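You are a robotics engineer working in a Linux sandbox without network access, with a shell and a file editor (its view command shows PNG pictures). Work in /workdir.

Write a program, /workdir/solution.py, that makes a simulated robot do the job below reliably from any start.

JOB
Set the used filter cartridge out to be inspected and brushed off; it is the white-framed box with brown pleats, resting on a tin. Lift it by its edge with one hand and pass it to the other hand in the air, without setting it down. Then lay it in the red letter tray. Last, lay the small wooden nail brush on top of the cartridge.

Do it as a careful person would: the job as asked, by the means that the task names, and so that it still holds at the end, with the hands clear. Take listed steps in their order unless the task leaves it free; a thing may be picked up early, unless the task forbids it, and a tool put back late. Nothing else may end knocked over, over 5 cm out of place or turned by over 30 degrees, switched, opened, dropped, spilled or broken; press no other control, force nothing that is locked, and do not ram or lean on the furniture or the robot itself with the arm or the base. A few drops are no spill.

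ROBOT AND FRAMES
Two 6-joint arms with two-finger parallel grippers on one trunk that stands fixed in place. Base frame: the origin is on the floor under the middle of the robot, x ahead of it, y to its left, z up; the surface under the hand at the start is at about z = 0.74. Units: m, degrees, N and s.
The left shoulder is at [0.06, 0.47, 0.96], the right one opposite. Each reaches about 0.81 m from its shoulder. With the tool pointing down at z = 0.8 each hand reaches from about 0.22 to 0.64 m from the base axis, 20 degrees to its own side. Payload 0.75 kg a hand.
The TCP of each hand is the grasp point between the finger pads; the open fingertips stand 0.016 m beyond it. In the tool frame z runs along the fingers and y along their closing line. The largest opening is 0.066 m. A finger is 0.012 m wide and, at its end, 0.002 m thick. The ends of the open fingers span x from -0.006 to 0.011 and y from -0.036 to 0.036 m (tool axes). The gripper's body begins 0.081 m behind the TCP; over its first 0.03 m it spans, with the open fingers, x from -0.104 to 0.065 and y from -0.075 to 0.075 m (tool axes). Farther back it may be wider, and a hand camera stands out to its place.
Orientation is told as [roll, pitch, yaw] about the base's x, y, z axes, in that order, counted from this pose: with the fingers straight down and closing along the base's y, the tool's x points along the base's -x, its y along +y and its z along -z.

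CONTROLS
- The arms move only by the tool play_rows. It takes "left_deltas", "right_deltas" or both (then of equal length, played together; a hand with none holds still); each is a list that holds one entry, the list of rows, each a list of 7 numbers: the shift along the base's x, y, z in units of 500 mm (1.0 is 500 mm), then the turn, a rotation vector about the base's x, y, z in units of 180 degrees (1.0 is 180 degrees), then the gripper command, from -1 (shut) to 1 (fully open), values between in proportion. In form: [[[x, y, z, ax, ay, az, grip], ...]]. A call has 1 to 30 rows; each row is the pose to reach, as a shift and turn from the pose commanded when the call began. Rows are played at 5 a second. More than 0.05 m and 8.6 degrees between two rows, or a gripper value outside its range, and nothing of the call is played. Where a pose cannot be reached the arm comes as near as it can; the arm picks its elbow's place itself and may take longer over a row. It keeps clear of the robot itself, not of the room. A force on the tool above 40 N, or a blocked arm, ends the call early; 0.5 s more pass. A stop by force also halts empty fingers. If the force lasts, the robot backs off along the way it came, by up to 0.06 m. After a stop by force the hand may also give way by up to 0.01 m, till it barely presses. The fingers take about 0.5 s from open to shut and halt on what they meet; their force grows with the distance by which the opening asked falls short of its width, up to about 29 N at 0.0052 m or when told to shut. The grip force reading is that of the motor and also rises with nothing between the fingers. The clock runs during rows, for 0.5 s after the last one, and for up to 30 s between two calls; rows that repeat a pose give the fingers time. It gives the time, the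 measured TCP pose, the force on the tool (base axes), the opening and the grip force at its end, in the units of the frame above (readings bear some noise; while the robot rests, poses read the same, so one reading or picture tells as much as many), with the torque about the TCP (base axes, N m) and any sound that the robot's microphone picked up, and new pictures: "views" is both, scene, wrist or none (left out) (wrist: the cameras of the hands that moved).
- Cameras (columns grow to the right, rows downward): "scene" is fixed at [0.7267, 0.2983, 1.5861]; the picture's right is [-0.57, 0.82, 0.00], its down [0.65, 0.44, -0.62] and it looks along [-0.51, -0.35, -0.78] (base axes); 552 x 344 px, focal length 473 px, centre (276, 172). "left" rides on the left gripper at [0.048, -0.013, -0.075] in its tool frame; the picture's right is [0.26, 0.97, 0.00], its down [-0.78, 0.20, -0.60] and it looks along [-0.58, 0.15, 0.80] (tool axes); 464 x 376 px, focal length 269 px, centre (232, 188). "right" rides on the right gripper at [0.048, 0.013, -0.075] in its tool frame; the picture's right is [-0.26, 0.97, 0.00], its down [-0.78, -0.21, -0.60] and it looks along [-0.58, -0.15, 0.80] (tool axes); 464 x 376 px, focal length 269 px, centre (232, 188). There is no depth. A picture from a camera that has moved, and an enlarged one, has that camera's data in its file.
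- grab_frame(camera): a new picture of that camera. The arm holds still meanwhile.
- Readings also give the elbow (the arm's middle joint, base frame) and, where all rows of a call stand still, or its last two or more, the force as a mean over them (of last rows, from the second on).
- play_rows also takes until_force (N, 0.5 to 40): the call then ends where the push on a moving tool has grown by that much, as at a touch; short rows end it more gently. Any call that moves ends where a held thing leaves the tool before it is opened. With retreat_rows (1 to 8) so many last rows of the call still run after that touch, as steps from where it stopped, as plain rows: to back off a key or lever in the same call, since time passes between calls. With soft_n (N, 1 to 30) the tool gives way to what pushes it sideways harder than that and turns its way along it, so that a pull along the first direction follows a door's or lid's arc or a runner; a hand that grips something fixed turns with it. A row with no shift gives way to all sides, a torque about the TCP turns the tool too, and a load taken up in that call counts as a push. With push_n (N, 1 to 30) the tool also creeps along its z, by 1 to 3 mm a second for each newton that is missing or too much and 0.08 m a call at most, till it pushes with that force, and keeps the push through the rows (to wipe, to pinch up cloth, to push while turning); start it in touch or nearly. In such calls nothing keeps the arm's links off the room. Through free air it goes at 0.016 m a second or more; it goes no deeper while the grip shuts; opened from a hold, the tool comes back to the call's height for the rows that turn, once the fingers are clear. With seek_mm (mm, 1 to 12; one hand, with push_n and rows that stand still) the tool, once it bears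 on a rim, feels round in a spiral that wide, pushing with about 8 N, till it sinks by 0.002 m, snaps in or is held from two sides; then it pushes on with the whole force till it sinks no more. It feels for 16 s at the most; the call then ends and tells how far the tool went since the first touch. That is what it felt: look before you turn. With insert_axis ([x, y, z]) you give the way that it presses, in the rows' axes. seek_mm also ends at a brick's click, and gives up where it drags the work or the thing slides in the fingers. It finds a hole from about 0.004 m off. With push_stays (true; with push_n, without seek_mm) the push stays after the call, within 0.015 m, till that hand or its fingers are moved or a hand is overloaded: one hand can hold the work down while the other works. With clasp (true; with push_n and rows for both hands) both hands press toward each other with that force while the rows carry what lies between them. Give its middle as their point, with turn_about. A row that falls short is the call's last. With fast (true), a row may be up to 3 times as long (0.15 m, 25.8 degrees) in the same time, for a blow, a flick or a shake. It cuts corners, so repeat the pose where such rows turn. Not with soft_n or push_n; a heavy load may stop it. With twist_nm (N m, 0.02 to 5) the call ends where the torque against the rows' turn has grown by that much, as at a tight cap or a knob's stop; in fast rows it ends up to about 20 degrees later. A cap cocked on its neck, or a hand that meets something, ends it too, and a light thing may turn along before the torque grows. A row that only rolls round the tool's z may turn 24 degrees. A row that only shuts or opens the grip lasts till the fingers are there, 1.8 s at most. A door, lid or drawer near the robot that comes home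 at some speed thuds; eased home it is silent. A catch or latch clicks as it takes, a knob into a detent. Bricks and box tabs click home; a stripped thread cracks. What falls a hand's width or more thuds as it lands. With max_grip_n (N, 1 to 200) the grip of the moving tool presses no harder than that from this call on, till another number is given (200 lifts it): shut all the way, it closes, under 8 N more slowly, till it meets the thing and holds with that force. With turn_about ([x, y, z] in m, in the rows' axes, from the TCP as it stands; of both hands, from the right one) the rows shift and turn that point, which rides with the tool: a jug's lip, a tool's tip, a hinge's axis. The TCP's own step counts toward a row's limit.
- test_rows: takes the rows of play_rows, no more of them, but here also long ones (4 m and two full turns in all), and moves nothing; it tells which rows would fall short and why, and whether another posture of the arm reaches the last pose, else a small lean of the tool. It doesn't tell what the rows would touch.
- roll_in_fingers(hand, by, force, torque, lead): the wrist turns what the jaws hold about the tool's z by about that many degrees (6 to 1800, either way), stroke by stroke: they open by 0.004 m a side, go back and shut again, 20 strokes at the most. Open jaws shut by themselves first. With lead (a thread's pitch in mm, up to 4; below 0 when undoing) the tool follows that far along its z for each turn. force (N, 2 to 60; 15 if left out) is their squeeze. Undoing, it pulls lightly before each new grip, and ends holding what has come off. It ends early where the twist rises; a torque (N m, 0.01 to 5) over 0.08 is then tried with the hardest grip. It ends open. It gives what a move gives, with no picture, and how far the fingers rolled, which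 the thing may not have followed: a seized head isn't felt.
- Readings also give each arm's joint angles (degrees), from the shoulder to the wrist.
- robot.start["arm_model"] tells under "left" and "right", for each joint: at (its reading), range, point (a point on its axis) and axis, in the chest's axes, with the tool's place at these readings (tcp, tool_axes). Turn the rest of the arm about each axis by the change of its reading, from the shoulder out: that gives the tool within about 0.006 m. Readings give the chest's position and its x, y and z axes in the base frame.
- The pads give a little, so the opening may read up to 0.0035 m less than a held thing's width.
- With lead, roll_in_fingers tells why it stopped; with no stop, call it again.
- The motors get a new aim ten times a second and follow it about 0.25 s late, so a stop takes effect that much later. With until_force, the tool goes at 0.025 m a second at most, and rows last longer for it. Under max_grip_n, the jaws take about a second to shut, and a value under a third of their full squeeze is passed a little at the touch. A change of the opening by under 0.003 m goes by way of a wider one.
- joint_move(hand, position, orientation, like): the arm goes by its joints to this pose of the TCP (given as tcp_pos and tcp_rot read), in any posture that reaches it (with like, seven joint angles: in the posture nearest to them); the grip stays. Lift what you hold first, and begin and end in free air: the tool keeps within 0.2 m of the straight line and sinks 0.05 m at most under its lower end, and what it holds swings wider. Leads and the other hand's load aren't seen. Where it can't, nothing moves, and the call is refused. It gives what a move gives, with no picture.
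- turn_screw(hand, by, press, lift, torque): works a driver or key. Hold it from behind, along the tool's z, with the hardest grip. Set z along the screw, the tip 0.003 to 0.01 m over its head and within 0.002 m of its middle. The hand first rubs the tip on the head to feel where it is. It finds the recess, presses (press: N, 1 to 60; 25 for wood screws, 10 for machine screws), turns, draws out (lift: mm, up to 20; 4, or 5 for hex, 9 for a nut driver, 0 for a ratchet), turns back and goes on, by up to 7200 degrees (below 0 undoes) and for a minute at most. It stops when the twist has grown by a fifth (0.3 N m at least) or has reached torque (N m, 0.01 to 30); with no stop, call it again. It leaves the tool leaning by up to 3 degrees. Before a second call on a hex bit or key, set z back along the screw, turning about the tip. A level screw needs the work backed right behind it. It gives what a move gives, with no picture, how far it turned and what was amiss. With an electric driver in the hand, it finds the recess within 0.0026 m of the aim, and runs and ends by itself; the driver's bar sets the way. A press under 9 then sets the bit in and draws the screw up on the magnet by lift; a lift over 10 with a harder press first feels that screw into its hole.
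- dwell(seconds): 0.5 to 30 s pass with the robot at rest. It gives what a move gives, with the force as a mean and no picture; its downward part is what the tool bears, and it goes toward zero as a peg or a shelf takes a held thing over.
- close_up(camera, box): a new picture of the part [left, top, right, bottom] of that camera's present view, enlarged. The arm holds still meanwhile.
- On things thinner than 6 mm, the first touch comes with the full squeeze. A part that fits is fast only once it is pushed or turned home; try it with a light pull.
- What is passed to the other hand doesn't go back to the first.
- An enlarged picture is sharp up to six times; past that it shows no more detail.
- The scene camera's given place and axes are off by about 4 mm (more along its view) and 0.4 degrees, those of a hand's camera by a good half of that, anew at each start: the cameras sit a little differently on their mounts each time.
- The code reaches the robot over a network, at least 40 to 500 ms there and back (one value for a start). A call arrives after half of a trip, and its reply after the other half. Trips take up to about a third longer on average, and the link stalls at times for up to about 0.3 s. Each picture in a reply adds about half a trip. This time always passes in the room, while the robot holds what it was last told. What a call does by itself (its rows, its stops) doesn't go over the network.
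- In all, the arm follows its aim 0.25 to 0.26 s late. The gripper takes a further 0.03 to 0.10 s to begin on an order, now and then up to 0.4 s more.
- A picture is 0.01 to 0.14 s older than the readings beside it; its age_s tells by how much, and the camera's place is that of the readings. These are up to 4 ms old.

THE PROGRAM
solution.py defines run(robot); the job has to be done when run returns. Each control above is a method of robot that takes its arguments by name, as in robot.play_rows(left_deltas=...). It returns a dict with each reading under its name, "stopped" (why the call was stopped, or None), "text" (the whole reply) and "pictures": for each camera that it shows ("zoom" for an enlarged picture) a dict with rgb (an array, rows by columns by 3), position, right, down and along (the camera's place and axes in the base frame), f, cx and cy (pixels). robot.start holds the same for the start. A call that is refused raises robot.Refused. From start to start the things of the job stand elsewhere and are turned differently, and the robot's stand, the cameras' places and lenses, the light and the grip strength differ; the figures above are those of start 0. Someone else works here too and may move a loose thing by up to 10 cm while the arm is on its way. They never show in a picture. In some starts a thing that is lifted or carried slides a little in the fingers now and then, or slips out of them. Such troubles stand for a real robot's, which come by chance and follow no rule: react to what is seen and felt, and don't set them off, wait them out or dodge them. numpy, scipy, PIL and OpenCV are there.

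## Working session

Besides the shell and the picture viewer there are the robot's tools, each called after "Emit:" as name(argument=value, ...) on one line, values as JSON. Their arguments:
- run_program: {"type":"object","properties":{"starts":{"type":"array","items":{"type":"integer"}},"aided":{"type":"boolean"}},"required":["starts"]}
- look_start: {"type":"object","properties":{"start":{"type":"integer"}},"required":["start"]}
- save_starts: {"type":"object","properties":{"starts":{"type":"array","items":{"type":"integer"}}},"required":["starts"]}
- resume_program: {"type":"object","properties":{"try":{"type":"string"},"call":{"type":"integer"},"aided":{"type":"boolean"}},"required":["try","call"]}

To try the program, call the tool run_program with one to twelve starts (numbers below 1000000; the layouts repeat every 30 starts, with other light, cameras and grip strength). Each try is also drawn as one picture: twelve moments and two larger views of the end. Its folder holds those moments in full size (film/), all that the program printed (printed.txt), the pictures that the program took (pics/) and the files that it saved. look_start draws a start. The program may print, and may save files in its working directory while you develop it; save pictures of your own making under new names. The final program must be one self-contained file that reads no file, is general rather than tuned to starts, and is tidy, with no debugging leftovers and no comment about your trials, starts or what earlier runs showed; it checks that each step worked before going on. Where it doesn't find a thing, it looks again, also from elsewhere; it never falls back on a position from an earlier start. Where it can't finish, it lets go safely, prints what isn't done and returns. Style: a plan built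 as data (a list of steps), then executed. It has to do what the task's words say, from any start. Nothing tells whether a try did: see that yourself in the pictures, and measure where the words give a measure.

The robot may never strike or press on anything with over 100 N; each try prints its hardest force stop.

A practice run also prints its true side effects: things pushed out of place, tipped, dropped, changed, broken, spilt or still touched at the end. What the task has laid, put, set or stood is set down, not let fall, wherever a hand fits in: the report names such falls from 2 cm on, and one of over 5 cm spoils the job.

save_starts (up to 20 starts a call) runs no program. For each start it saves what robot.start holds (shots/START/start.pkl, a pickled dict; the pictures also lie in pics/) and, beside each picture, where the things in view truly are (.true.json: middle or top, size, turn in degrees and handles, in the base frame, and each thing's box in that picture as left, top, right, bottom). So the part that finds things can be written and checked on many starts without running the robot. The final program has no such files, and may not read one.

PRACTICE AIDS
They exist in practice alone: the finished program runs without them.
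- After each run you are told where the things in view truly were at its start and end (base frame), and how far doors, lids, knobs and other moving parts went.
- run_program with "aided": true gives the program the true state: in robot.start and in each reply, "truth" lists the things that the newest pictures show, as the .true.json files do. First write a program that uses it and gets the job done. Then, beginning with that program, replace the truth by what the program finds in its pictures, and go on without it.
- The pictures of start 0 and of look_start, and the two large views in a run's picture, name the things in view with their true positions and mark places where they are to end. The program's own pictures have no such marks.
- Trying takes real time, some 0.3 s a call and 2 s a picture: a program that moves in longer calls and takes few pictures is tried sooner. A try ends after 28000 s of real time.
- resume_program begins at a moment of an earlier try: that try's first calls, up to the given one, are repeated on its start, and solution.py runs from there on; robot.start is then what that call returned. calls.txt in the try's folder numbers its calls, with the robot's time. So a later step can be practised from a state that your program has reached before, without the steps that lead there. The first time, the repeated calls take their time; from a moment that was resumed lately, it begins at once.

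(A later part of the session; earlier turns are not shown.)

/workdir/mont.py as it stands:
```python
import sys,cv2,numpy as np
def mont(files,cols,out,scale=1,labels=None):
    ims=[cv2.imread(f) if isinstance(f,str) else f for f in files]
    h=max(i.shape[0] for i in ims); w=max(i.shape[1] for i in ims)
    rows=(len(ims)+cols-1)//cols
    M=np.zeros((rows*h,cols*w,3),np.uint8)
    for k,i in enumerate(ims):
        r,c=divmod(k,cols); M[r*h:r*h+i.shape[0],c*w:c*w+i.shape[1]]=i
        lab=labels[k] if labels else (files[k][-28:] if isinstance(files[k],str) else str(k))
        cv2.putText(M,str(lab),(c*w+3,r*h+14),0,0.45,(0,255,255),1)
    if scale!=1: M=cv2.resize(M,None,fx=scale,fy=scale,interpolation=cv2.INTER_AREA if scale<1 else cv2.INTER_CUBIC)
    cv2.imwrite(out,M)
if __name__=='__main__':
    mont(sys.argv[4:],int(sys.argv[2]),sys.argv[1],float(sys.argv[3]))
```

```bash
cd /workdir && sed -n 520,1057p solution.py
```

```text
    @property
    def opening(self):
        return self.job.state[self.side + "_opening"]

    def holds(self, width):
        return self.grip < 0 and abs(self.opening - width) < 0.007

    def hinges(self):
        """Axes of the waist, the shoulder and the elbow, and a point on each."""
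        across = np.cross(UP, self.tcp(WRIST) - self.shoulder)
        across /= np.linalg.norm(across)
        return np.array([UP, across, across]), np.array([self.shoulder] * 2 + [self.job.state[self.side + "_elbow"]])

    def joint_turns(self, start, end):
        axes, points = self.hinges()
        return np.linalg.lstsq(np.cross(axes, self.tcp(WRIST) - points).T, end(WRIST) - start(WRIST), rcond=None)[0]

    def play(self, *poses, grip=None, step=0.035, turn_step=7.0, rest=1, **stops):
        """Command a path through the poses, the grip changing evenly along it. False if it was cut short."""
        path, last = [], self.aim
        for pose in poses:
            shift, rotvec = pose.p - last.p, last.rotvec_to(pose)
            n = int(np.ceil(max(1, np.linalg.norm(shift) / step, np.degrees(np.linalg.norm(rotvec)) / turn_step)))
            path += [last.moved(shift * k / n, rotvec * k / n) for k in range(1, n + 1)]
            last = pose
        grips = np.linspace(self.grip, self.grip if grip is None else grip, len(path) + 1)[1:]
        todo = list(zip(path, grips)) + [(last, grips[-1])] * rest
        while todo:
            batch, todo = todo[:30], todo[30:]
            rows = [[*((pose.p - self.aim.p) / 0.5), *(self.aim.rotvec_to(pose) / np.pi), g] for pose, g in batch]
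            self.job.state = self.job.robot.play_rows(**{self.side + "_deltas": [np.array(rows).tolist()]}, **stops)
            for pose, self.grip in batch:
                self.slack = np.clip(self.slack + self.joint_turns(self.aim, pose), -DEAD_BAND, DEAD_BAND)
                self.aim = pose
            if self.job.state["stopped"] or "out of reach" in self.job.state["text"]:
                self.aim, self.slack = self.tcp, np.zeros(3)
                return False
        return True

    def steer(self, *poses, **how):
        """Like play, but allowing for how the soft joints trail their command, and stick where they turn back."""
        tcp, (axes, points) = self.tcp, self.hinges()
        need = self.joint_turns(tcp, poses[0])
        extra = np.where(np.abs(need) > 0.003, np.sign(need) * DEAD_BAND - self.slack, 0.0)
        lag = self.aim.p - tcp.p + extra @ np.cross(axes, tcp.p - points), tcp.rotvec_to(self.aim) + extra @ axes
        return self.play(*[pose.moved(*lag) for pose in (tcp, *poses)], **how)

    def reach(self, pose, within=0.002, tries=3, **how):
        """Steer until the readings are at the pose. Only for free air: against a thing it would press ever harder."""
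        for _ in range(tries):
            if not self.steer(pose, **how):
                return False
            if np.linalg.norm(self.tcp.p - pose.p) < within:
                break
        return True

    def set_opening(self, opening, rows=1, rest=3):
        self.play(*[self.aim] * rows, grip=2 * opening / FULL_OPENING - 1, rest=rest)

    def draw_back(self, by):
        self.steer(self.tcp @ Pose([0, 0, -by]), step=0.02)

    def rise(self, by):
        self.steer(self.tcp.moved(by * UP), step=0.02)

    def aim_camera(self, point, axes, distance, off_centre=(0.0, 0.1)):
        """Go where the camera has the point at that distance, so many focal lengths right of and below centre."""
        ray = np.array([*off_centre, 1.0])
        self.steer(Pose(point - axes @ self.camera(distance * ray / np.linalg.norm(ray)), axes))

    def view(self):
        return View(self.job.picture(self.side), self.side if self.grip > 0.9 else None)

    def axes_over(self, point):
        """Tool axes that reach down to the point, leaning out no more than they must."""
        x, y, _ = point - self.shoulder
        lean = np.degrees(np.arcsin(np.clip((np.hypot(x, y) - WRIST_REACH) / -WRIST[2], 0, 0.6)))
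        return np.degrees(np.arctan2(y, x)), lean


# ---------------------------------------------------------------- finding the things

class Job:
    """The robot, its latest readings and what is known of the things."""

    def __init__(self, robot):
        self.robot, self.state = robot, robot.start
        self.left, self.right = Arm(self, "left"), Arm(self, "right")
        self.cartridge = self.tray = self.edge = self.watch = self.lane = self.surveyed = None

    def picture(self, camera):
        return self.robot.grab_frame(camera=camera)["pictures"][camera]

    def search(self, name, finder, arm, spots, sure=0.45, afar=True):
        """Look for a thing with the hand's camera over each spot, and in the scene picture: last, and first if `afar`."""
        fits = []
        for spot in [None] * afar + spots + [None]:
            if spot:
                arm.aim_camera(np.array([*spot, 0.8]), down_axes(), 0.42)
            view = arm.view() if spot else View(self.picture("scene"))
            fits.append(finder(view, loose=bool(spot)))
            if fits[-1][1] > sure:
                break
        pose, share = best_of(fits)
        if share < 0.4:
            raise Failed("the %s was not found" % name)
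        return pose


def locate_tray(job):
    job.tray = job.search("tray", find_tray, job.right, [(0.47, -0.15), (0.5, 0.0), (0.47, -0.3)]).levelled(TABLE_Z)


def locate_cartridge(job):
    base = TABLE_Z + TIN_HEIGHT
    pose = job.search("cartridge", partial(find_cartridge, base_z=base), job.left, [(0.45, 0.15), (0.5, 0.32), (0.45, 0)])
    job.cartridge = pose.levelled(base + CARTRIDGE_HALF[2])


# ---------------------------------------------------------------- taking and passing the cartridge

def check_hold(arm):
    if not arm.holds(2 * CARTRIDGE_HALF[2]):
        raise Failed("the cartridge slipped out of the %s hand" % arm.side)


def stand_off(arm, cartridge, further=0.0):
    """Go where the hand's camera has the whole cartridge before it."""
    axes = side_axes(arm.side, 120 if arm.side == "right" else -120, 35 + 150 * further)
    arm.aim_camera(cartridge.p, axes, 0.3 + further)


def line_up(arm, face, edge):
    """From a little above, where the pleats show how the cartridge leans, line the tool up with the face."""
    stance = jaws_at(arm.side, -0.065, 0.048)
    for _ in range(3):
        arm.reach(face @ stance, within=0.008, tries=2, step=0.025)
        view = arm.view()
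        seen = fit_face(view, face, edge.half_length, 0.018)
        if seen is None:
            return None
        face, share = seen, 0.0
        if face.inv()(view.pose.p)[2] > 0.04:
            whole, share = fit_cartridge(view, face @ edge.frame.inv(), 0.02, (0.002, 0.02, 0.001), (1, 6, 3), edge.frame)
        if share > 0.3:
            lean = face.inv() @ whole @ edge.frame
            face = face @ Pose([0, lean.p[1], 0], lean.R)
        if share > 0.3 and np.linalg.norm((face @ stance).p - arm.tcp.p) < 0.025:
            break
    return face


def slide_on(arm, face, edge, must_see):
    """Slide the open jaws over the edge in stages, centring them on it at each."""
    for depth in (-0.025, 0.01, GRIP_DEPTH):
        for _ in range(3):
            if not arm.reach(face @ jaws_at(arm.side, depth), within=0.003, tries=2, step=0.012):
                return False
            view = arm.view()
            seen = fit_face(view, face, edge.half_length, 0.006)
            if seen is None and must_see and depth < 0:
                return False
            face = seen or face
            ahead, aside, above = face.inv()(arm.tcp.p) - jaws_at(arm.side, depth).p
            if abs(ahead) < 0.008 and abs(aside) < 0.015 and abs(above) < 0.004:
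                break
    return True


def take_by_edge(arm, cartridge, heading):
    """Shut the arm's jaws on the edge that it meets along heading; returns that edge."""
    for attempt in range(4):
        if attempt:
            stand_off(arm, cartridge, 0.03 * (attempt - 1))
        view = arm.view()
        seen, share = fit_cartridge(view, cartridge, 0.12, 0.05, 8)
        if share < 0.4:
            continue
        cartridge = Pose([*seen.p[:2], (seen.p[2] + cartridge.p[2]) / 2], seen.R)
        edge = edge_towards(cartridge, heading)
        face = line_up(arm, cartridge @ edge.frame, edge)
        if face is None:
            continue
        if slide_on(arm, face, edge, must_see=attempt == 0):
            arm.set_opening(0)
            if arm.holds(2 * CARTRIDGE_HALF[2]):
                return edge
            arm.set_opening(FULL_OPENING)
        arm.draw_back(0.08)
    raise Failed("the %s hand could not take the cartridge by its edge" % arm.side)


def lift_cartridge(job):
    left = job.left
    stand_off(left, job.cartridge)
    job.edge = take_by_edge(left, job.cartridge, -90)
    left.put_back = left.tcp
    left.rise(0.11)
    check_hold(left)


def pass_cartridge(job):
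    left, right, edge = job.left, job.right, job.edge
    # The right hand takes the side that lets it lay the cartridge lengthwise in the tray.
    opposite = (abs(wrapped(job.tray.yaw(), 180)) > 45) == edge.short
    middle, heading = ([0.38, 0.0, 0.97], 90) if opposite else ([0.27, 0.0, 0.99], 135)
    face = Pose(middle, turn(UP, -heading)) @ Pose([-edge.depth / 2, 0, 0])
    cartridge = face @ edge.frame.inv()
    stand_off(right, cartridge)
    left.reach(face @ jaws_at("left", GRIP_DEPTH), within=0.008, tries=2, step=0.025)
    check_hold(left)
    job.edge = take_by_edge(right, cartridge, heading)
    left.set_opening(FULL_OPENING)
    left.put_back, right.put_back = None, Lane(job.tray, job.edge, GRIP_DEPTH).gripping(0.0)
    left.draw_back(0.09)
    check_hold(right)
    left.steer(Pose([0.33, 0.28, 1.06], side_axes("left", -120, 45)))


# ---------------------------------------------------------------- laying it in the tray

class Watch:
    """The left hand's camera, held still beside the tray and squared up on it."""

    WAYS = [(-120, 45), (-135, 45), (-110, 60)]

    def __init__(self, arm, tray, way):
        self.arm, self.tray, self.squared = arm, tray, Pose()
        arm.aim_camera(tray.p + 0.04 * UP, side_axes("left", *way), 0.48, (-0.08, 0.2))
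        view = arm.view()
        seen, share = find_tray(view, loose=True)
        self.sees_tray = share > 0.5 and seen.tilt() < 12
        if self.sees_tray:
            self.tray = seen.levelled(TABLE_Z)
            self.squared = self.tray @ seen.inv()

    def view(self):
        view = self.arm.view()
        view.pose = self.squared @ view.pose
        return view

    def tray_now(self, view):
        """Where the tray is in this view, or None."""
        tray, share = fit_tray(view, self.tray, 0.12, (0.03, 0.03, 0.0003), (0.05, 0.05, 8))
        return tray if share > 0.2 else None

    def sight(self, expected):
        """The cartridge, or None, and whether the tray is still where it was."""
        view = self.view()
        cartridge, share = fit_cartridge(view, expected, 0.1, 0.03, 6)
        if share < 0.4 or np.linalg.norm(expected.rotvec_to(cartridge)) > np.radians(35):
            cartridge = None
        else:
            view.hidden = view.hidden | grown(view.fill(hull(view.project(cartridge(CARTRIDGE_POINTS)))), 2)
        tray = self.tray_now(view)
        return cartridge, tray is not None and np.linalg.norm(tray.p - self.tray.p) < 0.015


class Lane:
    """The right tool's way into the tray, along one of the tray's axes.

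    The gripper is too tall to reach the tray's floor level, so the cartridge comes in tilted and is
    stood on its far edge. Then the jaws open, and the near edge rides down on the lower finger.
    """

    NEAR_HEIGHT, FAR_GAP = 0.093, 0.032

    def __init__(self, tray, edge, depth):
        self.edge, self.depth = edge, depth
        self.error = np.zeros(3), np.zeros(3)  # shift and turn from where the tool is seen to where it is read
        heading = wrapped(tray.yaw() - (90 if edge.short else 0), 180) + 90
        far = TRAY_HALF[0 if edge.short else 1] - TRAY_WALL - self.FAR_GAP
        near = far - np.sqrt(edge.depth ** 2 - self.NEAR_HEIGHT ** 2)
        self.frame = Pose(tray.p + TRAY_FLOOR * UP, turn(UP, heading)) @ Pose([near, 0, 0])

    def tilt(self, height):
        return np.degrees(np.arcsin(height / self.edge.depth))

    def face(self, height):
        """The held face, with the far edge on the floor and the near edge at `height`."""
        return self.frame @ Pose(height * UP, turn((0, 1, 0), self.tilt(height))) @ Pose(CARTRIDGE_HALF[2] * UP)

    def gripping(self, lift, back=0.0):
        tool = self.face(self.NEAR_HEIGHT) @ jaws_at("right", self.depth)
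        return tool.moved(lift * UP - back * self.frame.R[:, 0])

    def propping(self, height, dip, under):
        """The open tool, its lower finger reaching `under` past the near edge."""
        return self.frame @ Pose(height * UP, side_axes("right", 0, dip)) @ Pose([0, FULL_OPENING / 2, under - FINGER_TIP])

    def as_read(self, tool):
        return tool.moved(*self.error)


def grip_depth(arm, edge, depth):
    """How far the fingertips now reach past the held edge."""
    view = arm.view()
    face = arm.tcp @ jaws_at(arm.side, depth).inv()
    seen = fit_face(view, face, edge.half_length, 0.006)
    return depth if seen is None else seen.inv()(arm.tcp.p)[0] + FINGER_TIP


def descend(job, blind):
    """Lower the cartridge by stages onto its far edge. False if it or the tray is not seen where it belongs."""
    right, lane = job.right, job.lane
    lifts, sighted = [0.13, 0.085, 0.03], blind
    for looks in range(8):
        right.reach(lane.as_read(lane.gripping(lifts[0])), within=0.004, tries=2, step=0.015, turn_step=4)
        check_hold(right)
        if looks == 0 or len(lifts) == 1:
            lane.depth = grip_depth(right, lane.edge, lane.depth)
        hold = lane.edge.frame @ jaws_at("right", lane.depth)
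        tool = right.tcp.moved(-lane.error[0], -lane.error[1])
        cartridge, still = job.watch.sight(tool @ hold.inv())
        if not (still and (cartridge or sighted or looks == 0) or blind):
            return False
        if cartridge:
            tool, sighted = cartridge @ hold, True
            lane.error = right.tcp.p - tool.p, tool.rotvec_to(right.tcp)
        goal = lane.gripping(lifts[0])
        on_course = np.linalg.norm(goal.p - tool.p) < 0.012 and np.linalg.norm(tool.rotvec_to(goal)) < 0.08
        if on_course or looks == 0 or looks >= 5:
            lifts.pop(0)
        if not lifts:
            break
    right.steer(lane.as_read(lane.gripping(-0.002)), step=0.008)
    return True


def stand_in_tray(job):
    right, depth = job.right, GRIP_DEPTH
    ways = Watch.WAYS + Watch.WAYS[:1]
    for tries_left, way in zip(range(len(ways))[::-1], ways):
        right.steer(Lane(job.tray, job.edge, depth).gripping(0.19, 0.1), step=0.025, turn_step=5)
        check_hold(right)
        job.watch = Watch(job.left, job.tray, way)
        job.tray = job.watch.tray
        job.lane = Lane(job.tray, job.edge, depth)
        if (job.watch.sees_tray or not tries_left) and descend(job, blind=not tries_left):
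            return
        depth = job.lane.depth
        right.rise(max(0.0, job.lane.gripping(0.15).p[2] - right.tcp.p[2]))


def ease_down(job):
    right, lane = job.right, job.lane
    high, low, under = lane.NEAR_HEIGHT - 0.017, 0.046, 0.013
    dip = lane.tilt(low) + 31
    right.set_opening(FULL_OPENING, rows=5, rest=1)
    right.put_back = None
    tool = lane.propping(high, dip, lane.depth - 0.003)
    right.steer(lane.as_read(tool), step=0.006, turn_step=3)

    view, face = right.view(), right.tcp @ tool.inv() @ lane.face(high - 0.007)
    seen = fit_face(view, face, lane.edge.half_length, 0.008)
    reaching = FINGER_TIP - (right.tcp.inv() @ (seen or face))(-CARTRIDGE_HALF[2] * UP)[2]
    drawn = right.tcp @ Pose([0, 0, under - np.clip(reaching, lane.depth - 0.015, lane.depth + 0.003)])
    right.steer(drawn, step=0.006)
    right.steer(drawn.moved((low - high) * UP), step=0.006)
    out = right.tcp.moved(0.007 * UP) @ Pose([0, 0, -0.03])
    right.steer(out, step=0.005)
    right.steer(out.moved(0.13 * UP) @ Pose([0, 0, -0.04]), step=0.025)
    job.cartridge = lane.face(0) @ lane.edge.frame.inv()


def survey(job):
    """The empty right hand's view from above, and the cartridge in it."""
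    right = job.right
    heading, _ = right.axes_over(job.cartridge.p)
    for attempt in range(3):
        right.aim_camera(job.cartridge.p, down_axes(heading - 25 * attempt), 0.36 + 0.04 * attempt, (0, 0))
        view = right.view()
        cartridge, share = fit_cartridge(view, job.cartridge, 0.12, 0.04, 6)
        if share > 0.45 - 0.1 * attempt:
            return view, cartridge
    raise Failed("the cartridge is not seen in the tray")


def check_in_tray(job):
    view, cartridge = job.surveyed = survey(job)
    close_by = view.fill(hull(view.project(cartridge(CARTRIDGE_POINTS + 0.06 * np.sign(CARTRIDGE_POINTS)))))
    red = pixels_of(opened(view.red()) & close_by)
    within = len(red) > 200 and outside_by(hull(red), view.project([cartridge.p]))[0] < 0
    if cartridge.tilt() > 13 or not within:
        raise Failed("the cartridge does not lie flat in the tray")


# ---------------------------------------------------------------- the brush

BRUSH_GRIP = 0.011  # the TCP above the brush's middle: the pads are on its wooden back
BRUSH_SPOTS = [(0.42, -0.37), (0.45, -0.15), (0.52, -0.45), (0.3, -0.4)]


def over(cartridge, point, margin=0.0):
    return (np.abs(cartridge.inv()(point)[:2]) < CARTRIDGE_HALF[:2] - margin).all()


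def find_loose_brush(job, view, loose):
    """The brush on the cartridge, or else on the table or the tray's floor within the right hand's reach."""
    on_top = partial(over, job.cartridge)

    def beside(point):
        return not on_top(point) and point[0] > 0.18 and np.hypot(*(point - job.right.shoulder)[:2]) < WRIST_REACH

    fits = []
    for base, where in ((TABLE_Z, beside), (job.cartridge.p[2] + CARTRIDGE_HALF[2], on_top)):
        pose, share = find_brush(view, base, loose, where)
        fits.append((pose and pose.levelled(base + BRUSH_HALF[2]), share))
    return best_of(fits)


def read_survey(job):
    """The cartridge where the right hand finds it, and the brush if that is on it."""
    view, cartridge = job.surveyed or survey(job)
    job.surveyed = None
    # The cartridge lies level, so any lean that it shows is the hand's own.
    level = Pose(job.right.tcp.p, turn(UP, cartridge.yaw()) @ cartridge.R.T) @ Pose(-job.right.tcp.p)
    view.pose, cartridge = level @ view.pose, level @ cartridge
    brush, share = find_brush(view, cartridge.p[2] + CARTRIDGE_HALF[2], False, partial(over, cartridge))
    return cartridge, brush if share > 0.55 else None


def take_brush(job, lean, afar):
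    """Pick the brush up from above, looking at it again at each height. False if that did not work."""
    right = job.right
    brush = job.search("brush", partial(find_loose_brush, job), right, BRUSH_SPOTS, 0.6, afar)
    base = brush.p[2] - BRUSH_HALF[2]
    heading = wrapped(brush.yaw() - 10, 180) + 10

    def grasp(back):
        axes = down_axes(heading + wrapped(brush.yaw() - heading, 180), lean)
        return Pose(brush.p + BRUSH_GRIP * UP, axes) @ Pose([0, 0, -back])

    right.steer(grasp(0.09).moved(0.06 * UP))
    for height in (0.09, 0.045, 0.0):
        if not height:
            right.set_opening(0.054, rest=1)
        right.reach(grasp(height), within=0.003, tries=2 if height else 1, step=0.015)
        view = right.view()
        seen, share = find_brush(view, base, True, lambda point: np.hypot(*(point - brush.p)[:2]) < 0.06)
        if share < 0.3 or (not height and abs(brush.inv()(seen.p)[1]) > 0.014):
            break
        # The wood of a brush on its back lies lower, but the fingertips must stay off what it lies on.
        brush = seen.levelled(max(seen.p[2], base + BRUSH_HALF[2] - 0.006))
    else:
        right.set_opening(0)
        if right.holds(2 * BRUSH_HALF[1]):
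            right.put_back = right.tcp
        else:
            right.set_opening(0.054)
    right.rise(max(0.03, TABLE_Z + TRAY_HEIGHT + 0.065 - right.tcp.p[2]))
    return keeps_brush(right)


def keeps_brush(arm):
    """Whether the hand still has the brush; if not, it opens."""
    if not arm.holds(2 * BRUSH_HALF[1]):
        arm.put_back = None
        arm.set_opening(FULL_OPENING, rest=1)
    return arm.put_back is not None


def set_down(arm, pose):
    """Lower what the hand holds till it bears, near the pose, and let go. False if it slipped out before."""
    arm.reach(pose.moved(0.02 * UP), within=0.004, tries=2, step=0.015)
    held = arm.opening > 0.02
    if held:
        arm.steer(pose.moved(-0.012 * UP), step=0.004, until_force=9)
    arm.set_opening(FULL_OPENING, rows=3, rest=1)
    arm.put_back = None
    arm.draw_back(0.09)
    return held


def lay_brush(job):
    right, watch = job.right, job.watch
    laid = False
    for attempt in range(8):
        cartridge, brush = read_survey(job)
        if laid and brush and over(cartridge, brush.p, 0.025):
            return
        heading, lean = right.axes_over(cartridge.p)
        spot = cartridge.p + (CARTRIDGE_HALF[2] + BRUSH_HALF[2] + BRUSH_GRIP) * UP
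        spot -= turn(UP, heading)[:, 0] * min(0.002 * lean, 0.035)
        heading, lean = right.axes_over(spot)
        laid = False
        if not take_brush(job, lean, afar=attempt % 2 == 0):
            continue
        view = watch.view()
        tray = watch.tray_now(view)
        if tray and np.linalg.norm(tray.p - watch.tray.p) > 0.015:
            moved, watch.tray = tray @ watch.tray.inv(), tray
            spot, job.cartridge = moved(spot), moved @ job.cartridge
        pose = Pose(spot, down_axes(heading, lean))
        right.steer(pose.moved(0.06 * UP), step=0.025)
        laid = keeps_brush(right) and set_down(right, pose)
    raise Failed("the brush could not be laid on the cartridge")


# ---------------------------------------------------------------- the plan

def clear_hands(job):
    """Set down whatever is still held, and raise both hands clear of the work."""
    for arm, side in ((job.right, -1), (job.left, 1)):
        if arm.put_back and arm.opening > 0.02:
            arm.steer(arm.put_back.moved(0.1 * UP), step=0.02)
            set_down(arm, arm.put_back)
        if arm.tcp.p[2] < 1.0:
            arm.rise(1.02 - arm.tcp.p[2])
        arm.steer(Pose([0.3, side * 0.27, 1.06], arm.tcp.R))


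Step = namedtuple("Step", "name action")

PLAN = [
    Step("find the tray", locate_tray),
    Step("find the cartridge", locate_cartridge),
    Step("lift the cartridge by its edge with the left hand", lift_cartridge),
    Step("pass the cartridge to the right hand", pass_cartridge),
    Step("stand the cartridge on its far edge in the tray", stand_in_tray),
    Step("ease its near edge down", ease_down),
    Step("check that it lies in the tray", check_in_tray),
    Step("lay the brush on the cartridge", lay_brush),
]


def run(robot):
    job = Job(robot)
    for k, step in enumerate(PLAN):
        try:
            step.action(job)
        except (Failed, robot.Refused) as reason:
            print("Stopped: %s. Not done: %s." % (reason, "; ".join(rest.name for rest in PLAN[k:])))
            break
    else:
        print("Done.")
    clear_hands(job)
```

Emit:
run_program(starts=[40,41,42,43,44,45,46,47,48,49], aided=false)

```text
start 40: the program ran to its end; ended at 132 s after 80 calls; force stops 0; side effects: none; picture: runs/018_start40/film.png
truly, at the start (base frame, m): used filter cassette middle [0.37, 0.15, 0.87], turned -90.0 degrees; offcut tray top [0.41, -0.15, 0.744], turned -90.0 degrees; nail brush middle [0.348, -0.388, 0.757], turned -75.0 degrees; key ring tin middle [0.37, 0.15, 0.78], turned -90.0 degrees; grey spacer middle [0.538, 0.084, 0.748], turned -90.0 degrees; metal card middle [0.569, 0.041, 0.743], turned -90.0 degrees; letter tray middle [0.41, -0.15, 0.772], turned -90.0 degrees; metal card middle [0.568, 0.04, 0.74], turned -90.0 degrees
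truly, at the end (base frame, m): used filter cassette middle [0.41, -0.116, 0.764], turned -90.0 degrees; offcut tray top [0.41, -0.15, 0.744], turned -90.0 degrees; nail brush middle [0.403, -0.102, 0.801], turned 43.0 degrees; lid middle [0.37, 0.15, 0.828], turned -90.0 degrees; key ring tin middle [0.37, 0.15, 0.78], turned -90.0 degrees; letter tray middle [0.41, -0.15, 0.772], turned -90.0 degrees; grey spacer middle [0.538, 0.084, 0.748], turned -90.0 degrees
truly, parts that move: amber laser shield slides from 0 (shut) to 165 (open) mm: 165 at the start, 165 to 165 on the way, 165 at the end
Done.

start 41: the program ran to its end; ended at 118 s after 81 calls; force stops 0; side effects: none; picture: runs/018_start41/film.png
truly, at the start (base frame, m): used filter cassette middle [0.37, 0.15, 0.87], turned -90.0 degrees; offcut tray top [0.41, -0.15, 0.744], turned -90.0 degrees; nail brush middle [0.247, -0.346, 0.757], turned 157.0 degrees; key ring tin middle [0.37, 0.15, 0.78], turned -90.0 degrees; letter tray middle [0.41, -0.15, 0.772], turned -90.0 degrees; grey spacer middle [0.538, 0.084, 0.748], turned -90.0 degrees; metal card middle [0.569, 0.041, 0.743], turned -90.0 degrees
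truly, at the end (base frame, m): used filter cassette middle [0.407, -0.113, 0.764], turned -90.0 degrees; offcut tray top [0.41, -0.147, 0.744], turned -90.0 degrees; nail brush middle [0.406, -0.113, 0.801], turned -135.0 degrees; lid middle [0.37, 0.15, 0.828], turned -90.0 degrees; key ring tin middle [0.37, 0.15, 0.78], turned -90.0 degrees; letter tray middle [0.41, -0.147, 0.772], turned -90.0 degrees; grey spacer middle [0.538, 0.084, 0.748], turned -90.0 degrees
truly, parts that move: amber laser shield slides from 0 (shut) to 165 (open) mm: 165 at the start, 165 to 165 on the way, 165 at the end
Done.

start 42: the program ran to its end; ended at 148 s after 88 calls; force stops 0; side effects: none; picture: runs/018_start42/film.png
truly, at the start (base frame, m): used filter cassette middle [0.37, 0.15, 0.87], turned -90.0 degrees; offcut tray top [0.41, -0.15, 0.744], turned -90.0 degrees; nail brush middle [0.306, -0.383, 0.757], turned 30.0 degrees; grey spacer middle [0.538, 0.084, 0.748], turned -90.0 degrees; letter tray middle [0.41, -0.15, 0.772], turned -90.0 degrees; metal card middle [0.569, 0.041, 0.743], turned -90.0 degrees; grey spacer middle [0.597, 0.084, 0.748], turned -90.0 degrees; amber laser shield middle [0.772, -0.275, 1.06], slid to 0.165 (shut 0.0, open 0.165)
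truly, at the end (base frame, m): used filter cassette middle [0.409, -0.116, 0.764], turned -90.0 degrees; offcut tray top [0.41, -0.149, 0.744], turned -90.0 degrees; nail brush middle [0.41, -0.114, 0.801], turned 47.0 degrees; lid middle [0.37, 0.15, 0.828], turned -90.0 degrees; key ring tin middle [0.37, 0.15, 0.78], turned -90.0 degrees; letter tray middle [0.41, -0.149, 0.772], turned -90.0 degrees; grey spacer middle [0.538, 0.084, 0.748], turned -90.0 degrees
truly, parts that move: amber laser shield slides from 0 (shut) to 165 (open) mm: 165 at the start, 165 to 165 on the way, 165 at the end
Done.

start 43: the program ran to its end; ended at 118 s after 82 calls; force stops 0; side effects: none; picture: runs/018_start43/film.png
truly, at the start (base frame, m): used filter cassette middle [0.37, 0.1, 0.87], turned -90.0 degrees; offcut tray top [0.41, -0.2, 0.744], turned -90.0 degrees; nail brush middle [0.296, -0.457, 0.757], turned 53.0 degrees; letter tray middle [0.41, -0.2, 0.772], turned -90.0 degrees; amber laser shield middle [0.772, -0.325, 1.06], slid to 0.165 (shut 0.0, open 0.165); grey spacer middle [0.538, 0.034, 0.748], turned -90.0 degrees; metal card middle [0.569, -0.009, 0.743], turned -90.0 degrees; metal card middle [0.568, -0.01, 0.74], turned -90.0 degrees
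truly, at the end (base frame, m): used filter cassette middle [0.406, -0.165, 0.764], turned -90.0 degrees; offcut tray top [0.41, -0.2, 0.744], turned -90.0 degrees; nail brush middle [0.403, -0.162, 0.801], turned 41.0 degrees; lid middle [0.37, 0.1, 0.828], turned -90.0 degrees; letter tray middle [0.41, -0.2, 0.772], turned -90.0 degrees; key ring tin middle [0.37, 0.1, 0.78], turned -90.0 degrees
truly, parts that move: amber laser shield slides from 0 (shut) to 165 (open) mm: 165 at the start, 165 to 165 on the way, 165 at the end
Done.

start 44: the program ran to its end; ended at 217 s after 150 calls; force stops 0; side effects: dust brush on the floor; dust brush was dropped, not set down; picture: runs/018_start44/film.png
truly, at the start (base frame, m): used filter cassette middle [0.42, 0.15, 0.87], turned -90.0 degrees; offcut tray top [0.46, -0.15, 0.744], turned -90.0 degrees; nail brush middle [0.432, -0.39, 0.757], turned -170.0 degrees; letter tray middle [0.46, -0.15, 0.772], turned -90.0 degrees; metal card middle [0.619, 0.041, 0.743], turned -90.0 degrees
truly, at the end (base frame, m): used filter cassette middle [0.457, -0.115, 0.764], turned -90.0 degrees; offcut tray top [0.46, -0.149, 0.744], turned -90.0 degrees; nail brush middle [0.243, -0.49, 0.017], turned -121.0 degrees; lid middle [0.42, 0.148, 0.828], turned -90.0 degrees; key ring tin middle [0.42, 0.148, 0.78], turned -90.0 degrees; letter tray middle [0.46, -0.149, 0.772], turned -90.0 degrees
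truly, parts that move: amber laser shield slides from 0 (shut) to 165 (open) mm: 165 at the start, 165 to 165 on the way, 165 at the end
Stopped: the brush was not found. Not done: lay the brush on the cartridge.

start 45: the program ran to its end; ended at 133 s after 75 calls; force stops 0; side effects: none; picture: runs/018_start45/film.png
truly, at the start (base frame, m): used filter cassette middle [0.42, 0.15, 0.87], turned -90.0 degrees; offcut tray top [0.388, -0.146, 0.744], turned -96.0 degrees; nail brush middle [0.498, -0.377, 0.757], turned -124.0 degrees; key ring tin middle [0.42, 0.15, 0.78], turned -90.0 degrees; letter tray middle [0.388, -0.146, 0.772], turned -96.0 degrees; metal card middle [0.619, 0.041, 0.743], turned -90.0 degrees
truly, at the end (base frame, m): used filter cassette middle [0.387, -0.109, 0.764], turned -96.0 degrees; offcut tray top [0.388, -0.144, 0.744], turned -96.0 degrees; nail brush middle [0.39, -0.098, 0.801], turned -134.0 degrees; lid middle [0.42, 0.148, 0.828], turned -90.0 degrees; key ring tin middle [0.42, 0.148, 0.78], turned -90.0 degrees; letter tray middle [0.388, -0.144, 0.772], turned -96.0 degrees
truly, parts that move: amber laser shield slides from 0 (shut) to 165 (open) mm: 165 at the start, 165 to 165 on the way, 165 at the end
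Done.

start 46: the program ran to its end; ended at 127 s after 79 calls; force stops 0; side effects: none; picture: runs/018_start46/film.png
truly, at the start (base frame, m): used filter cassette middle [0.37, 0.15, 0.87], turned -90.0 degrees; offcut tray top [0.41, -0.15, 0.744], turned -90.0 degrees; nail brush middle [0.403, -0.384, 0.757], turned -158.0 degrees; key ring tin middle [0.37, 0.15, 0.78], turned -90.0 degrees; letter tray middle [0.41, -0.15, 0.772], turned -90.0 degrees; grey spacer middle [0.538, 0.084, 0.748], turned -90.0 degrees; metal card middle [0.569, 0.041, 0.743], turned -90.0 degrees; grey spacer middle [0.597, 0.084, 0.748], turned -90.0 degrees; amber laser shield middle [0.772, -0.275, 1.06], slid to 0.165 (shut 0.0, open 0.165)
truly, at the end (base frame, m): used filter cassette middle [0.405, -0.115, 0.764], turned -90.0 degrees; offcut tray top [0.41, -0.15, 0.744], turned -90.0 degrees; nail brush middle [0.396, -0.104, 0.801], turned -134.0 degrees; lid middle [0.37, 0.149, 0.828], turned -90.0 degrees; key ring tin middle [0.37, 0.149, 0.78], turned -90.0 degrees; letter tray middle [0.41, -0.15, 0.772], turned -90.0 degrees; grey spacer middle [0.538, 0.084, 0.748], turned -90.0 degrees
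truly, parts that move: amber laser shield slides from 0 (shut) to 165 (open) mm: 165 at the start, 165 to 165 on the way, 165 at the end
Done.

start 47: the program ran to its end; ended at 121 s after 75 calls; force stops 0; side effects: none; picture: runs/018_start47/film.png
truly, at the start (base frame, m): used filter cassette middle [0.42, 0.15, 0.87], turned -90.0 degrees; offcut tray top [0.46, -0.15, 0.744], turned -90.0 degrees; nail brush middle [0.389, -0.33, 0.757], turned 173.0 degrees; lid middle [0.42, 0.15, 0.828], turned -90.0 degrees; key ring tin middle [0.42, 0.15, 0.78], turned -90.0 degrees; letter tray middle [0.46, -0.15, 0.772], turned -90.0 degrees; grey spacer middle [0.588, 0.084, 0.748], turned -90.0 degrees
truly, at the end (base frame, m): used filter cassette middle [0.457, -0.113, 0.764], turned -91.0 degrees; offcut tray top [0.461, -0.147, 0.744], turned -90.0 degrees; nail brush middle [0.461, -0.118, 0.801], turned -133.0 degrees; lid middle [0.42, 0.148, 0.828], turned -90.0 degrees; key ring tin middle [0.42, 0.148, 0.78], turned -90.0 degrees; letter tray middle [0.461, -0.147, 0.772], turned -90.0 degrees
truly, parts that move: amber laser shield slides from 0 (shut) to 165 (open) mm: 165 at the start, 165 to 165 on the way, 165 at the end
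Done.

start 48: the program ran to its end; ended at 181 s after 102 calls; force stops 0; side effects: none; picture: runs/018_start48/film.png
truly, at the start (base frame, m): used filter cassette middle [0.37, 0.15, 0.87], turned -90.0 degrees; offcut tray top [0.41, -0.15, 0.744], turned -90.0 degrees; nail brush middle [0.444, -0.375, 0.757], turned -1.0 degrees; letter tray middle [0.41, -0.15, 0.772], turned -90.0 degrees; grey spacer middle [0.538, 0.084, 0.748], turned -90.0 degrees; metal card middle [0.569, 0.041, 0.743], turned -90.0 degrees; metal card middle [0.568, 0.04, 0.74], turned -90.0 degrees; grey spacer middle [0.597, 0.084, 0.748], turned -90.0 degrees; amber laser shield middle [0.772, -0.275, 1.06], slid to 0.165 (shut 0.0, open 0.165)
truly, at the end (base frame, m): used filter cassette middle [0.406, -0.115, 0.764], turned -90.0 degrees; offcut tray top [0.41, -0.149, 0.744], turned -90.0 degrees; nail brush middle [0.405, -0.114, 0.801], turned 47.0 degrees; lid middle [0.37, 0.149, 0.828], turned -90.0 degrees; key ring tin middle [0.37, 0.149, 0.78], turned -90.0 degrees; letter tray middle [0.41, -0.149, 0.772], turned -90.0 degrees; grey spacer middle [0.538, 0.084, 0.748], turned -90.0 degrees
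truly, parts that move: amber laser shield slides from 0 (shut) to 165 (open) mm: 165 at the start, 165 to 165 on the way, 165 at the end
Done.

start 49: the program ran to its end; ended at 117 s after 79 calls; force stops 0; side effects: none; picture: runs/018_start49/film.png
truly, at the start (base frame, m): used filter cassette middle [0.37, 0.15, 0.87], turned -90.0 degrees; offcut tray top [0.41, -0.15, 0.744], turned -90.0 degrees; nail brush middle [0.307, -0.407, 0.757], turned -176.0 degrees; letter tray middle [0.41, -0.15, 0.772], turned -90.0 degrees; grey spacer middle [0.538, 0.084, 0.748], turned -90.0 degrees; metal card middle [0.569, 0.041, 0.743], turned -90.0 degrees; amber laser shield middle [0.772, -0.275, 1.06], slid to 0.165 (shut 0.0, open 0.165); grey spacer middle [0.597, 0.084, 0.748], turned -90.0 degrees
truly, at the end (base frame, m): used filter cassette middle [0.409, -0.113, 0.764], turned -90.0 degrees; offcut tray top [0.41, -0.147, 0.744], turned -90.0 degrees; nail brush middle [0.405, -0.095, 0.801], turned -137.0 degrees; lid middle [0.37, 0.15, 0.828], turned -90.0 degrees; key ring tin middle [0.37, 0.15, 0.78], turned -90.0 degrees; letter tray middle [0.41, -0.147, 0.772], turned -90.0 degrees; grey spacer middle [0.538, 0.084, 0.748], turned -90.0 degrees
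truly, parts that move: amber laser shield slides from 0 (shut) to 165 (open) mm: 165 at the start, 165 to 165 on the way, 165 at the end
Done.
```

View /workdir/runs/018_start44/film.png

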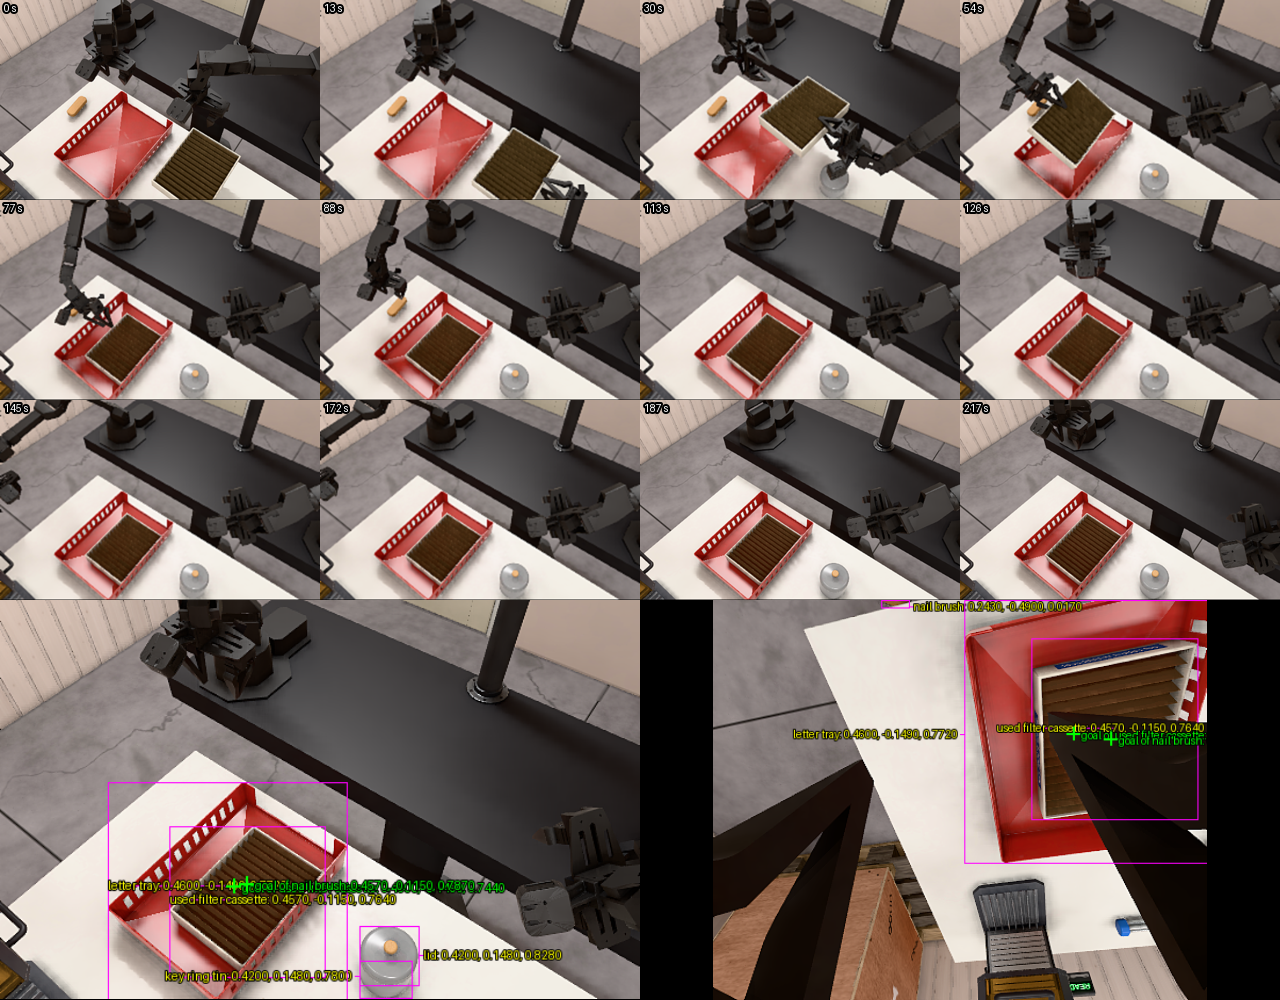

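```bash
cd /workdir && cp solution.py final_v1.py && ls runs/018_start44 runs/018_start44/pics | head -120; cut -c1-220 runs/018_start44/calls.txt | sed -n 55,150p
```

```text
runs/018_start44:
calls.txt
film
film.png
pics
printed.txt
solution.py

runs/018_start44/pics:
000_left.json
000_left.png
000_right.json
000_right.png
000_scene.json
000_scene.png
001_scene.json
001_scene.png
002_scene.json
002_scene.png
004_left.json
004_left.png
007_left.json
007_left.png
010_left.json
010_left.png
013_left.json
013_left.png
015_left.json
015_left.png
023_right.json
023_right.png
027_right.json
027_right.png
029_right.json
029_right.png
031_right.json
031_right.png
034_right.json
034_right.png
043_left.json
043_left.png
047_right.json
047_right.png
048_left.json
048_left.png
050_left.json
050_left.png
053_left.json
053_left.png
056_right.json
056_right.png
057_left.json
057_left.png
062_right.json
062_right.png
071_right.json
071_right.png
072_scene.json
072_scene.png
075_right.json
075_right.png
078_right.json
078_right.png
082_right.json
082_right.png
088_right.json
088_right.png
090_right.json
090_right.png
093_right.json
093_right.png
095_right.json
095_right.png
098_right.json
098_right.png
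099_scene.json
099_scene.png
103_right.json
103_right.png
108_right.json
108_right.png
109_scene.json
109_scene.png
111_right.json
111_right.png
113_right.json
113_right.png
116_right.json
116_right.png
118_right.json
118_right.png
119_scene.json
119_scene.png
124_right.json
124_right.png
128_right.json
128_right.png
131_right.json
131_right.png
133_right.json
133_right.png
135_right.json
135_right.png
138_right.json
138_right.png
139_scene.json
139_scene.png
142_right.json
142_right.png
147_right.json
147_right.png
148_scene.json
148_scene.png
150_right.json
150_right.png
152_right.json
152_right.png
154_right.json
154_right.png
157_right.json
55 79.7 s play_rows
56 82.5 s play_rows
57 82.5 s grab_frame
58 82.8 s grab_frame
59 85.6 s play_rows
60 87.8 s play_rows
61 87.9 s grab_frame
62 90.0 s play_rows
63 90.1 s grab_frame
64 91.7 s play_rows
65 93.3 s play_rows
66 93.4 s grab_frame
67 95.5 s play_rows
68 98.3 s play_rows
69 99.7 s play_rows
70 102.3 s play_rows
71 102.4 s grab_frame
72 104.8 s play_rows
73 104.9 s grab_frame
74 107.5 s play_rows
75 107.6 s grab_frame
76 110.5 s play_rows
77 110.6 s grab_frame
78 113.2 s play_rows
79 113.3 s grab_frame
80 113.5 s grab_frame
81 118.0 s play_rows
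82 120.0 s play_rows
83 120.0 s grab_frame
84 121.7 s play_rows
85 122.7 s play_rows
86 126.4 s play_rows
87 126.5 s grab_frame
88 126.8 s grab_frame
89 129.1 s play_rows
90 129.2 s grab_frame
91 131.7 s play_rows
92 131.8 s grab_frame
93 134.7 s play_rows
94 134.8 s grab_frame
95 137.4 s play_rows
96 137.4 s grab_frame
97 137.7 s grab_frame
98 142.2 s play_rows
99 144.0 s play_rows
100 145.2 s play_rows
101 145.3 s grab_frame
102 146.8 s play_rows
103 147.8 s play_rows
104 151.4 s play_rows
105 151.5 s grab_frame
106 153.9 s play_rows
107 154.0 s grab_frame
108 156.6 s play_rows
109 156.8 s grab_frame
110 159.7 s play_rows
111 159.8 s grab_frame
112 162.5 s play_rows
113 162.6 s grab_frame
114 162.8 s grab_frame
115 167.3 s play_rows
116 169.2 s play_rows
117 169.2 s grab_frame
118 170.9 s play_rows
119 171.9 s play_rows
120 175.6 s play_rows
121 175.6 s grab_frame
122 175.9 s grab_frame
123 178.3 s play_rows
124 178.4 s grab_frame
125 180.9 s play_rows
126 181.0 s grab_frame
127 183.9 s play_rows
128 184.0 s grab_frame
129 186.6 s play_rows
130 186.7 s grab_frame
131 186.9 s grab_frame
132 191.4 s play_rows
133 193.2 s play_rows
134 193.3 s grab_frame
135 195.0 s play_rows
136 196.0 s play_rows
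137 199.6 s play_rows
138 199.7 s grab_frame
139 202.1 s play_rows
140 202.2 s grab_frame
141 204.8 s play_rows
142 204.8 s grab_frame
143 207.8 s play_rows
144 207.9 s grab_frame
145 210.5 s play_rows
146 210.6 s grab_frame
147 210.8 s grab_frame
148 213.3 s play_rows
149 214.7 s play_rows
150 216.7 s play_rows
```

```bash
cd /workdir && P=runs/018_start44/pics; python3 mont.py m.png 4 0.8 $P/071_right.png $P/072_scene.png $P/075_right.png $P/078_right.png $P/082_right.png $P/088_right.png $P/090_right.png $P/093_right.png $P/095_right.png $P/098_right.png $P/099_scene.png $P/103_right.png; cat src/dbg.py
```

```text
import pickle as _pickle
np.set_printoptions(precision=4, suppress=True, linewidth=200)
class _Dbg:
    NAMES = {"cartridge": "used filter cassette", "tray": "letter tray", "brush": "nail brush"}
    def wrap(self, robot):
        self.known, self.moves, self.n, self.robot, self.t = {}, [], 0, robot, 0
        dbg = self
        class W:
            start, Refused = robot.start, robot.Refused
            def __getattr__(s, name):
                def call(**kw):
                    r = getattr(robot, name)(**kw); dbg.n += 1; dbg.take(r); return r
                return call
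        self.take(robot.start)
        _pickle.dump(robot.start.get("arm_model"), open("model.pkl", "wb"))
        return W()
    def take(self, r):
        self.t = r.get("time", self.t)
        for t in r.get("truth", []): self.known[t["name"]] = t
    def say(self, *a):
        with open("log.txt", "a") as f: print("%3d %5.1f" % (self.n, self.t), *a, file=f)
    def truth(self, name):
        t = self.known.get(self.NAMES[name])
        return t and Pose(np.array(t["centre"]) - (0.032 * UP if name == "tray" else 0), turn(UP, t["yaw"] + (0 if name == "brush" else 90)))
    def ts(self, name):
        t = self.known.get(self.NAMES[name]); return "| %s %s y%s t%s z%s" % (name[:4], t["centre"], t["yaw"], t["tilt"], t["foot_top_z"]) if t else ""
    def move(self, arm):
        s = arm.job.state
        extra = [l for l in s["text"].split("\n") if not l.startswith(("left_", "right_", "chest", "time", "left joints", "right joints", "stops so far"))]
        if extra: self.say("TEXT", arm.side, extra)
        f = np.linalg.norm(s[arm.side + "_contact_force"])
        if f > 24: self.say("FORCE", arm.side, s[arm.side + "_contact_force"])
        self.moves.append(dict(n=self.n, side=arm.side, aim=(arm.aim.p, arm.aim.R), tcp=(arm.tcp.p, arm.tcp.R), q=s[arm.side + "_joint angles"], F=s[arm.side + "_contact_force"], opening=arm.opening, t=self.t))
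        _pickle.dump(self.moves, open("moves.pkl", "wb"))
    def save(self, tag, view):
        im = np.ascontiguousarray(view.picture["rgb"][..., ::-1]).copy()
        for points, polygon in view.marks:
            cv2.polylines(im, [np.round(np.clip(polygon, -2000, 2000) * 16).astype(np.int32)], True, (0, 255, 0), 1, cv2.LINE_AA, 4)
            for q in points: im[int(np.clip(round(q[1]), 0, im.shape[0] - 1)), int(np.clip(round(q[0]), 0, im.shape[1] - 1))] = (0, 255, 255)
        for l in getattr(view, "lines", None) or []: cv2.line(im, *[tuple(np.round(np.clip(p, -2000, 2000) * 16).astype(int).tolist()) for p in l], (255, 0, 255), 1, cv2.LINE_AA, 4)
        cv2.putText(im, "%d %s" % (self.n, tag), (3, im.shape[0] - 8), 0, 0.6, (0, 255, 255), 2)
        cv2.imwrite("d%03d.jpg" % self.n, im)
    def keep(self, view, **kw):
        pic = dict(view.picture); pic["rgb"] = cv2.imencode(".png", pic["rgb"])[1]
        _pickle.dump(dict(kw, known=dict(self.known), pic=pic, pose=(view.pose.p, view.pose.R)), open("k%03d_%s.pkl" % (self.n, kw["tag"].split()[0]), "wb"))
    def see(self, tag, view, pose, share, name, arm=None, prior=None):
        self.save(tag, view); T = self.truth(name); self.keep(view, tag=tag, prior=prior and (prior.p, prior.R), result=pose and (pose.p, pose.R), fingers=bool(view.hidden.any()))
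        if pose is None: return self.say(tag, "none", self.ts(name))
        self.say(tag, "p", pose.p.round(3), "yaw %.0f tilt %.0f share %.2f" % (pose.yaw(), pose.tilt(), share), "err %s" % ((pose.p - T.p) * 1000).round() if T else "", "in tool %s" % (arm.tcp.inv()(pose.p) * 1000).round() if arm else "")
    def rel(self, tag, view, tray, cart, share, prior):
        self.save(tag, view); self.keep(view, tag=tag, prior=(prior.p, prior.R))
        if tray is None or cart is None: return self.say(tag, "none %.2f" % share)
        r = tray.inv() @ cart; T, C = self.truth("tray"), self.truth("cartridge"); more = ""
        if T and C:
            T = T @ Pose(R=turn(UP, 180 * round((tray.yaw() - T.yaw()) / 180))); more = "err %s" % ((r.p - T.inv()(C.p)) * 1000).round()
        self.say(tag, "tray", tray.p[:2].round(3), "rel", (r.p * 1000).round(), "yaw %.1f tilt %.1f share %.2f" % (wrapped(r.yaw(), 180), r.tilt(), share), more, self.ts("cartridge"))
    def face(self, tag, view, face, seen, arm, edge):
        self.save(tag, view)
        if not tag.startswith("lean"): self.keep(view, tag=tag, face=(face.p, face.R), side=arm.side, tcp=(arm.tcp.p, arm.tcp.R), fingers=bool(view.hidden.any()), half=edge.half_length)
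        if seen is None: return self.say(tag, arm.side[0], "none %.2f" % view.merit)
        d = face.inv() @ seen
        self.say(tag, arm.side[0], "m%.2f" % view.merit, "d", (d.p * 1000).round(1), np.degrees(Pose().rotvec_to(d)).round(1), "tcp", (seen.inv()(arm.tcp.p) * 1000).round(1))
    def note(self, tag, arm, look=False):
        if "truth" in self.robot.start:
            r = self.robot.grab_frame(camera="scene"); self.n += 1; self.take(r)
            if look: self.save(tag, View(r["pictures"]["scene"]))
        s = arm.job.state
        self.say(tag, arm.side[0], arm.tcp.p.round(3), s[arm.side + "_tcp_rot"], "o", arm.opening, "g", s[arm.side + "_grip_force"], self.ts("brush" if "brush" in tag else "cartridge"), (self.known.get("letter tray") or {}).get("centre", ""))
    def sabotage(self, job):
        r = job.right
        if not SABOTAGE or getattr(self, "done", 0) or r.put_back is None: return
        self.done = 1
        T = self.robot.start["pictures"]["scene"]["position"]; k = SABOTAGE[int(abs(T[0]) * 1e4) % len(SABOTAGE)]; print("sabotage", k)
        C = job.cartridge; home = r.tcp
        if k == "side":
            p = Pose(r.put_back.p + 0.07 * UP, r.put_back.R @ turn((1, 0, 0), -40))
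        elif k == "gap":
            p = Pose([C.p[0], job.tray.p[1] - 0.085, 0.80], down_axes(0)); r.steer(p.moved(0.07 * UP))
        elif k == "top":
            p = Pose(C.p + [0.03, -0.04, 0.12], r.tcp.R @ turn((1, 0, 0), 30))
        elif k == "wall":
            p = Pose([0.38, job.tray.p[1] - 0.1275 - 0.028, 0.82], down_axes(0)); r.steer(p.moved(0.05 * UP))
        r.reach(p); r.set_opening(0.066); r.steer(p.moved(0.08 * UP), Pose(p.p + 0.08 * UP, home.R)); self.note("brush sabotage " + k, r, True)
SABOTAGE = []
DBG = _Dbg()
```

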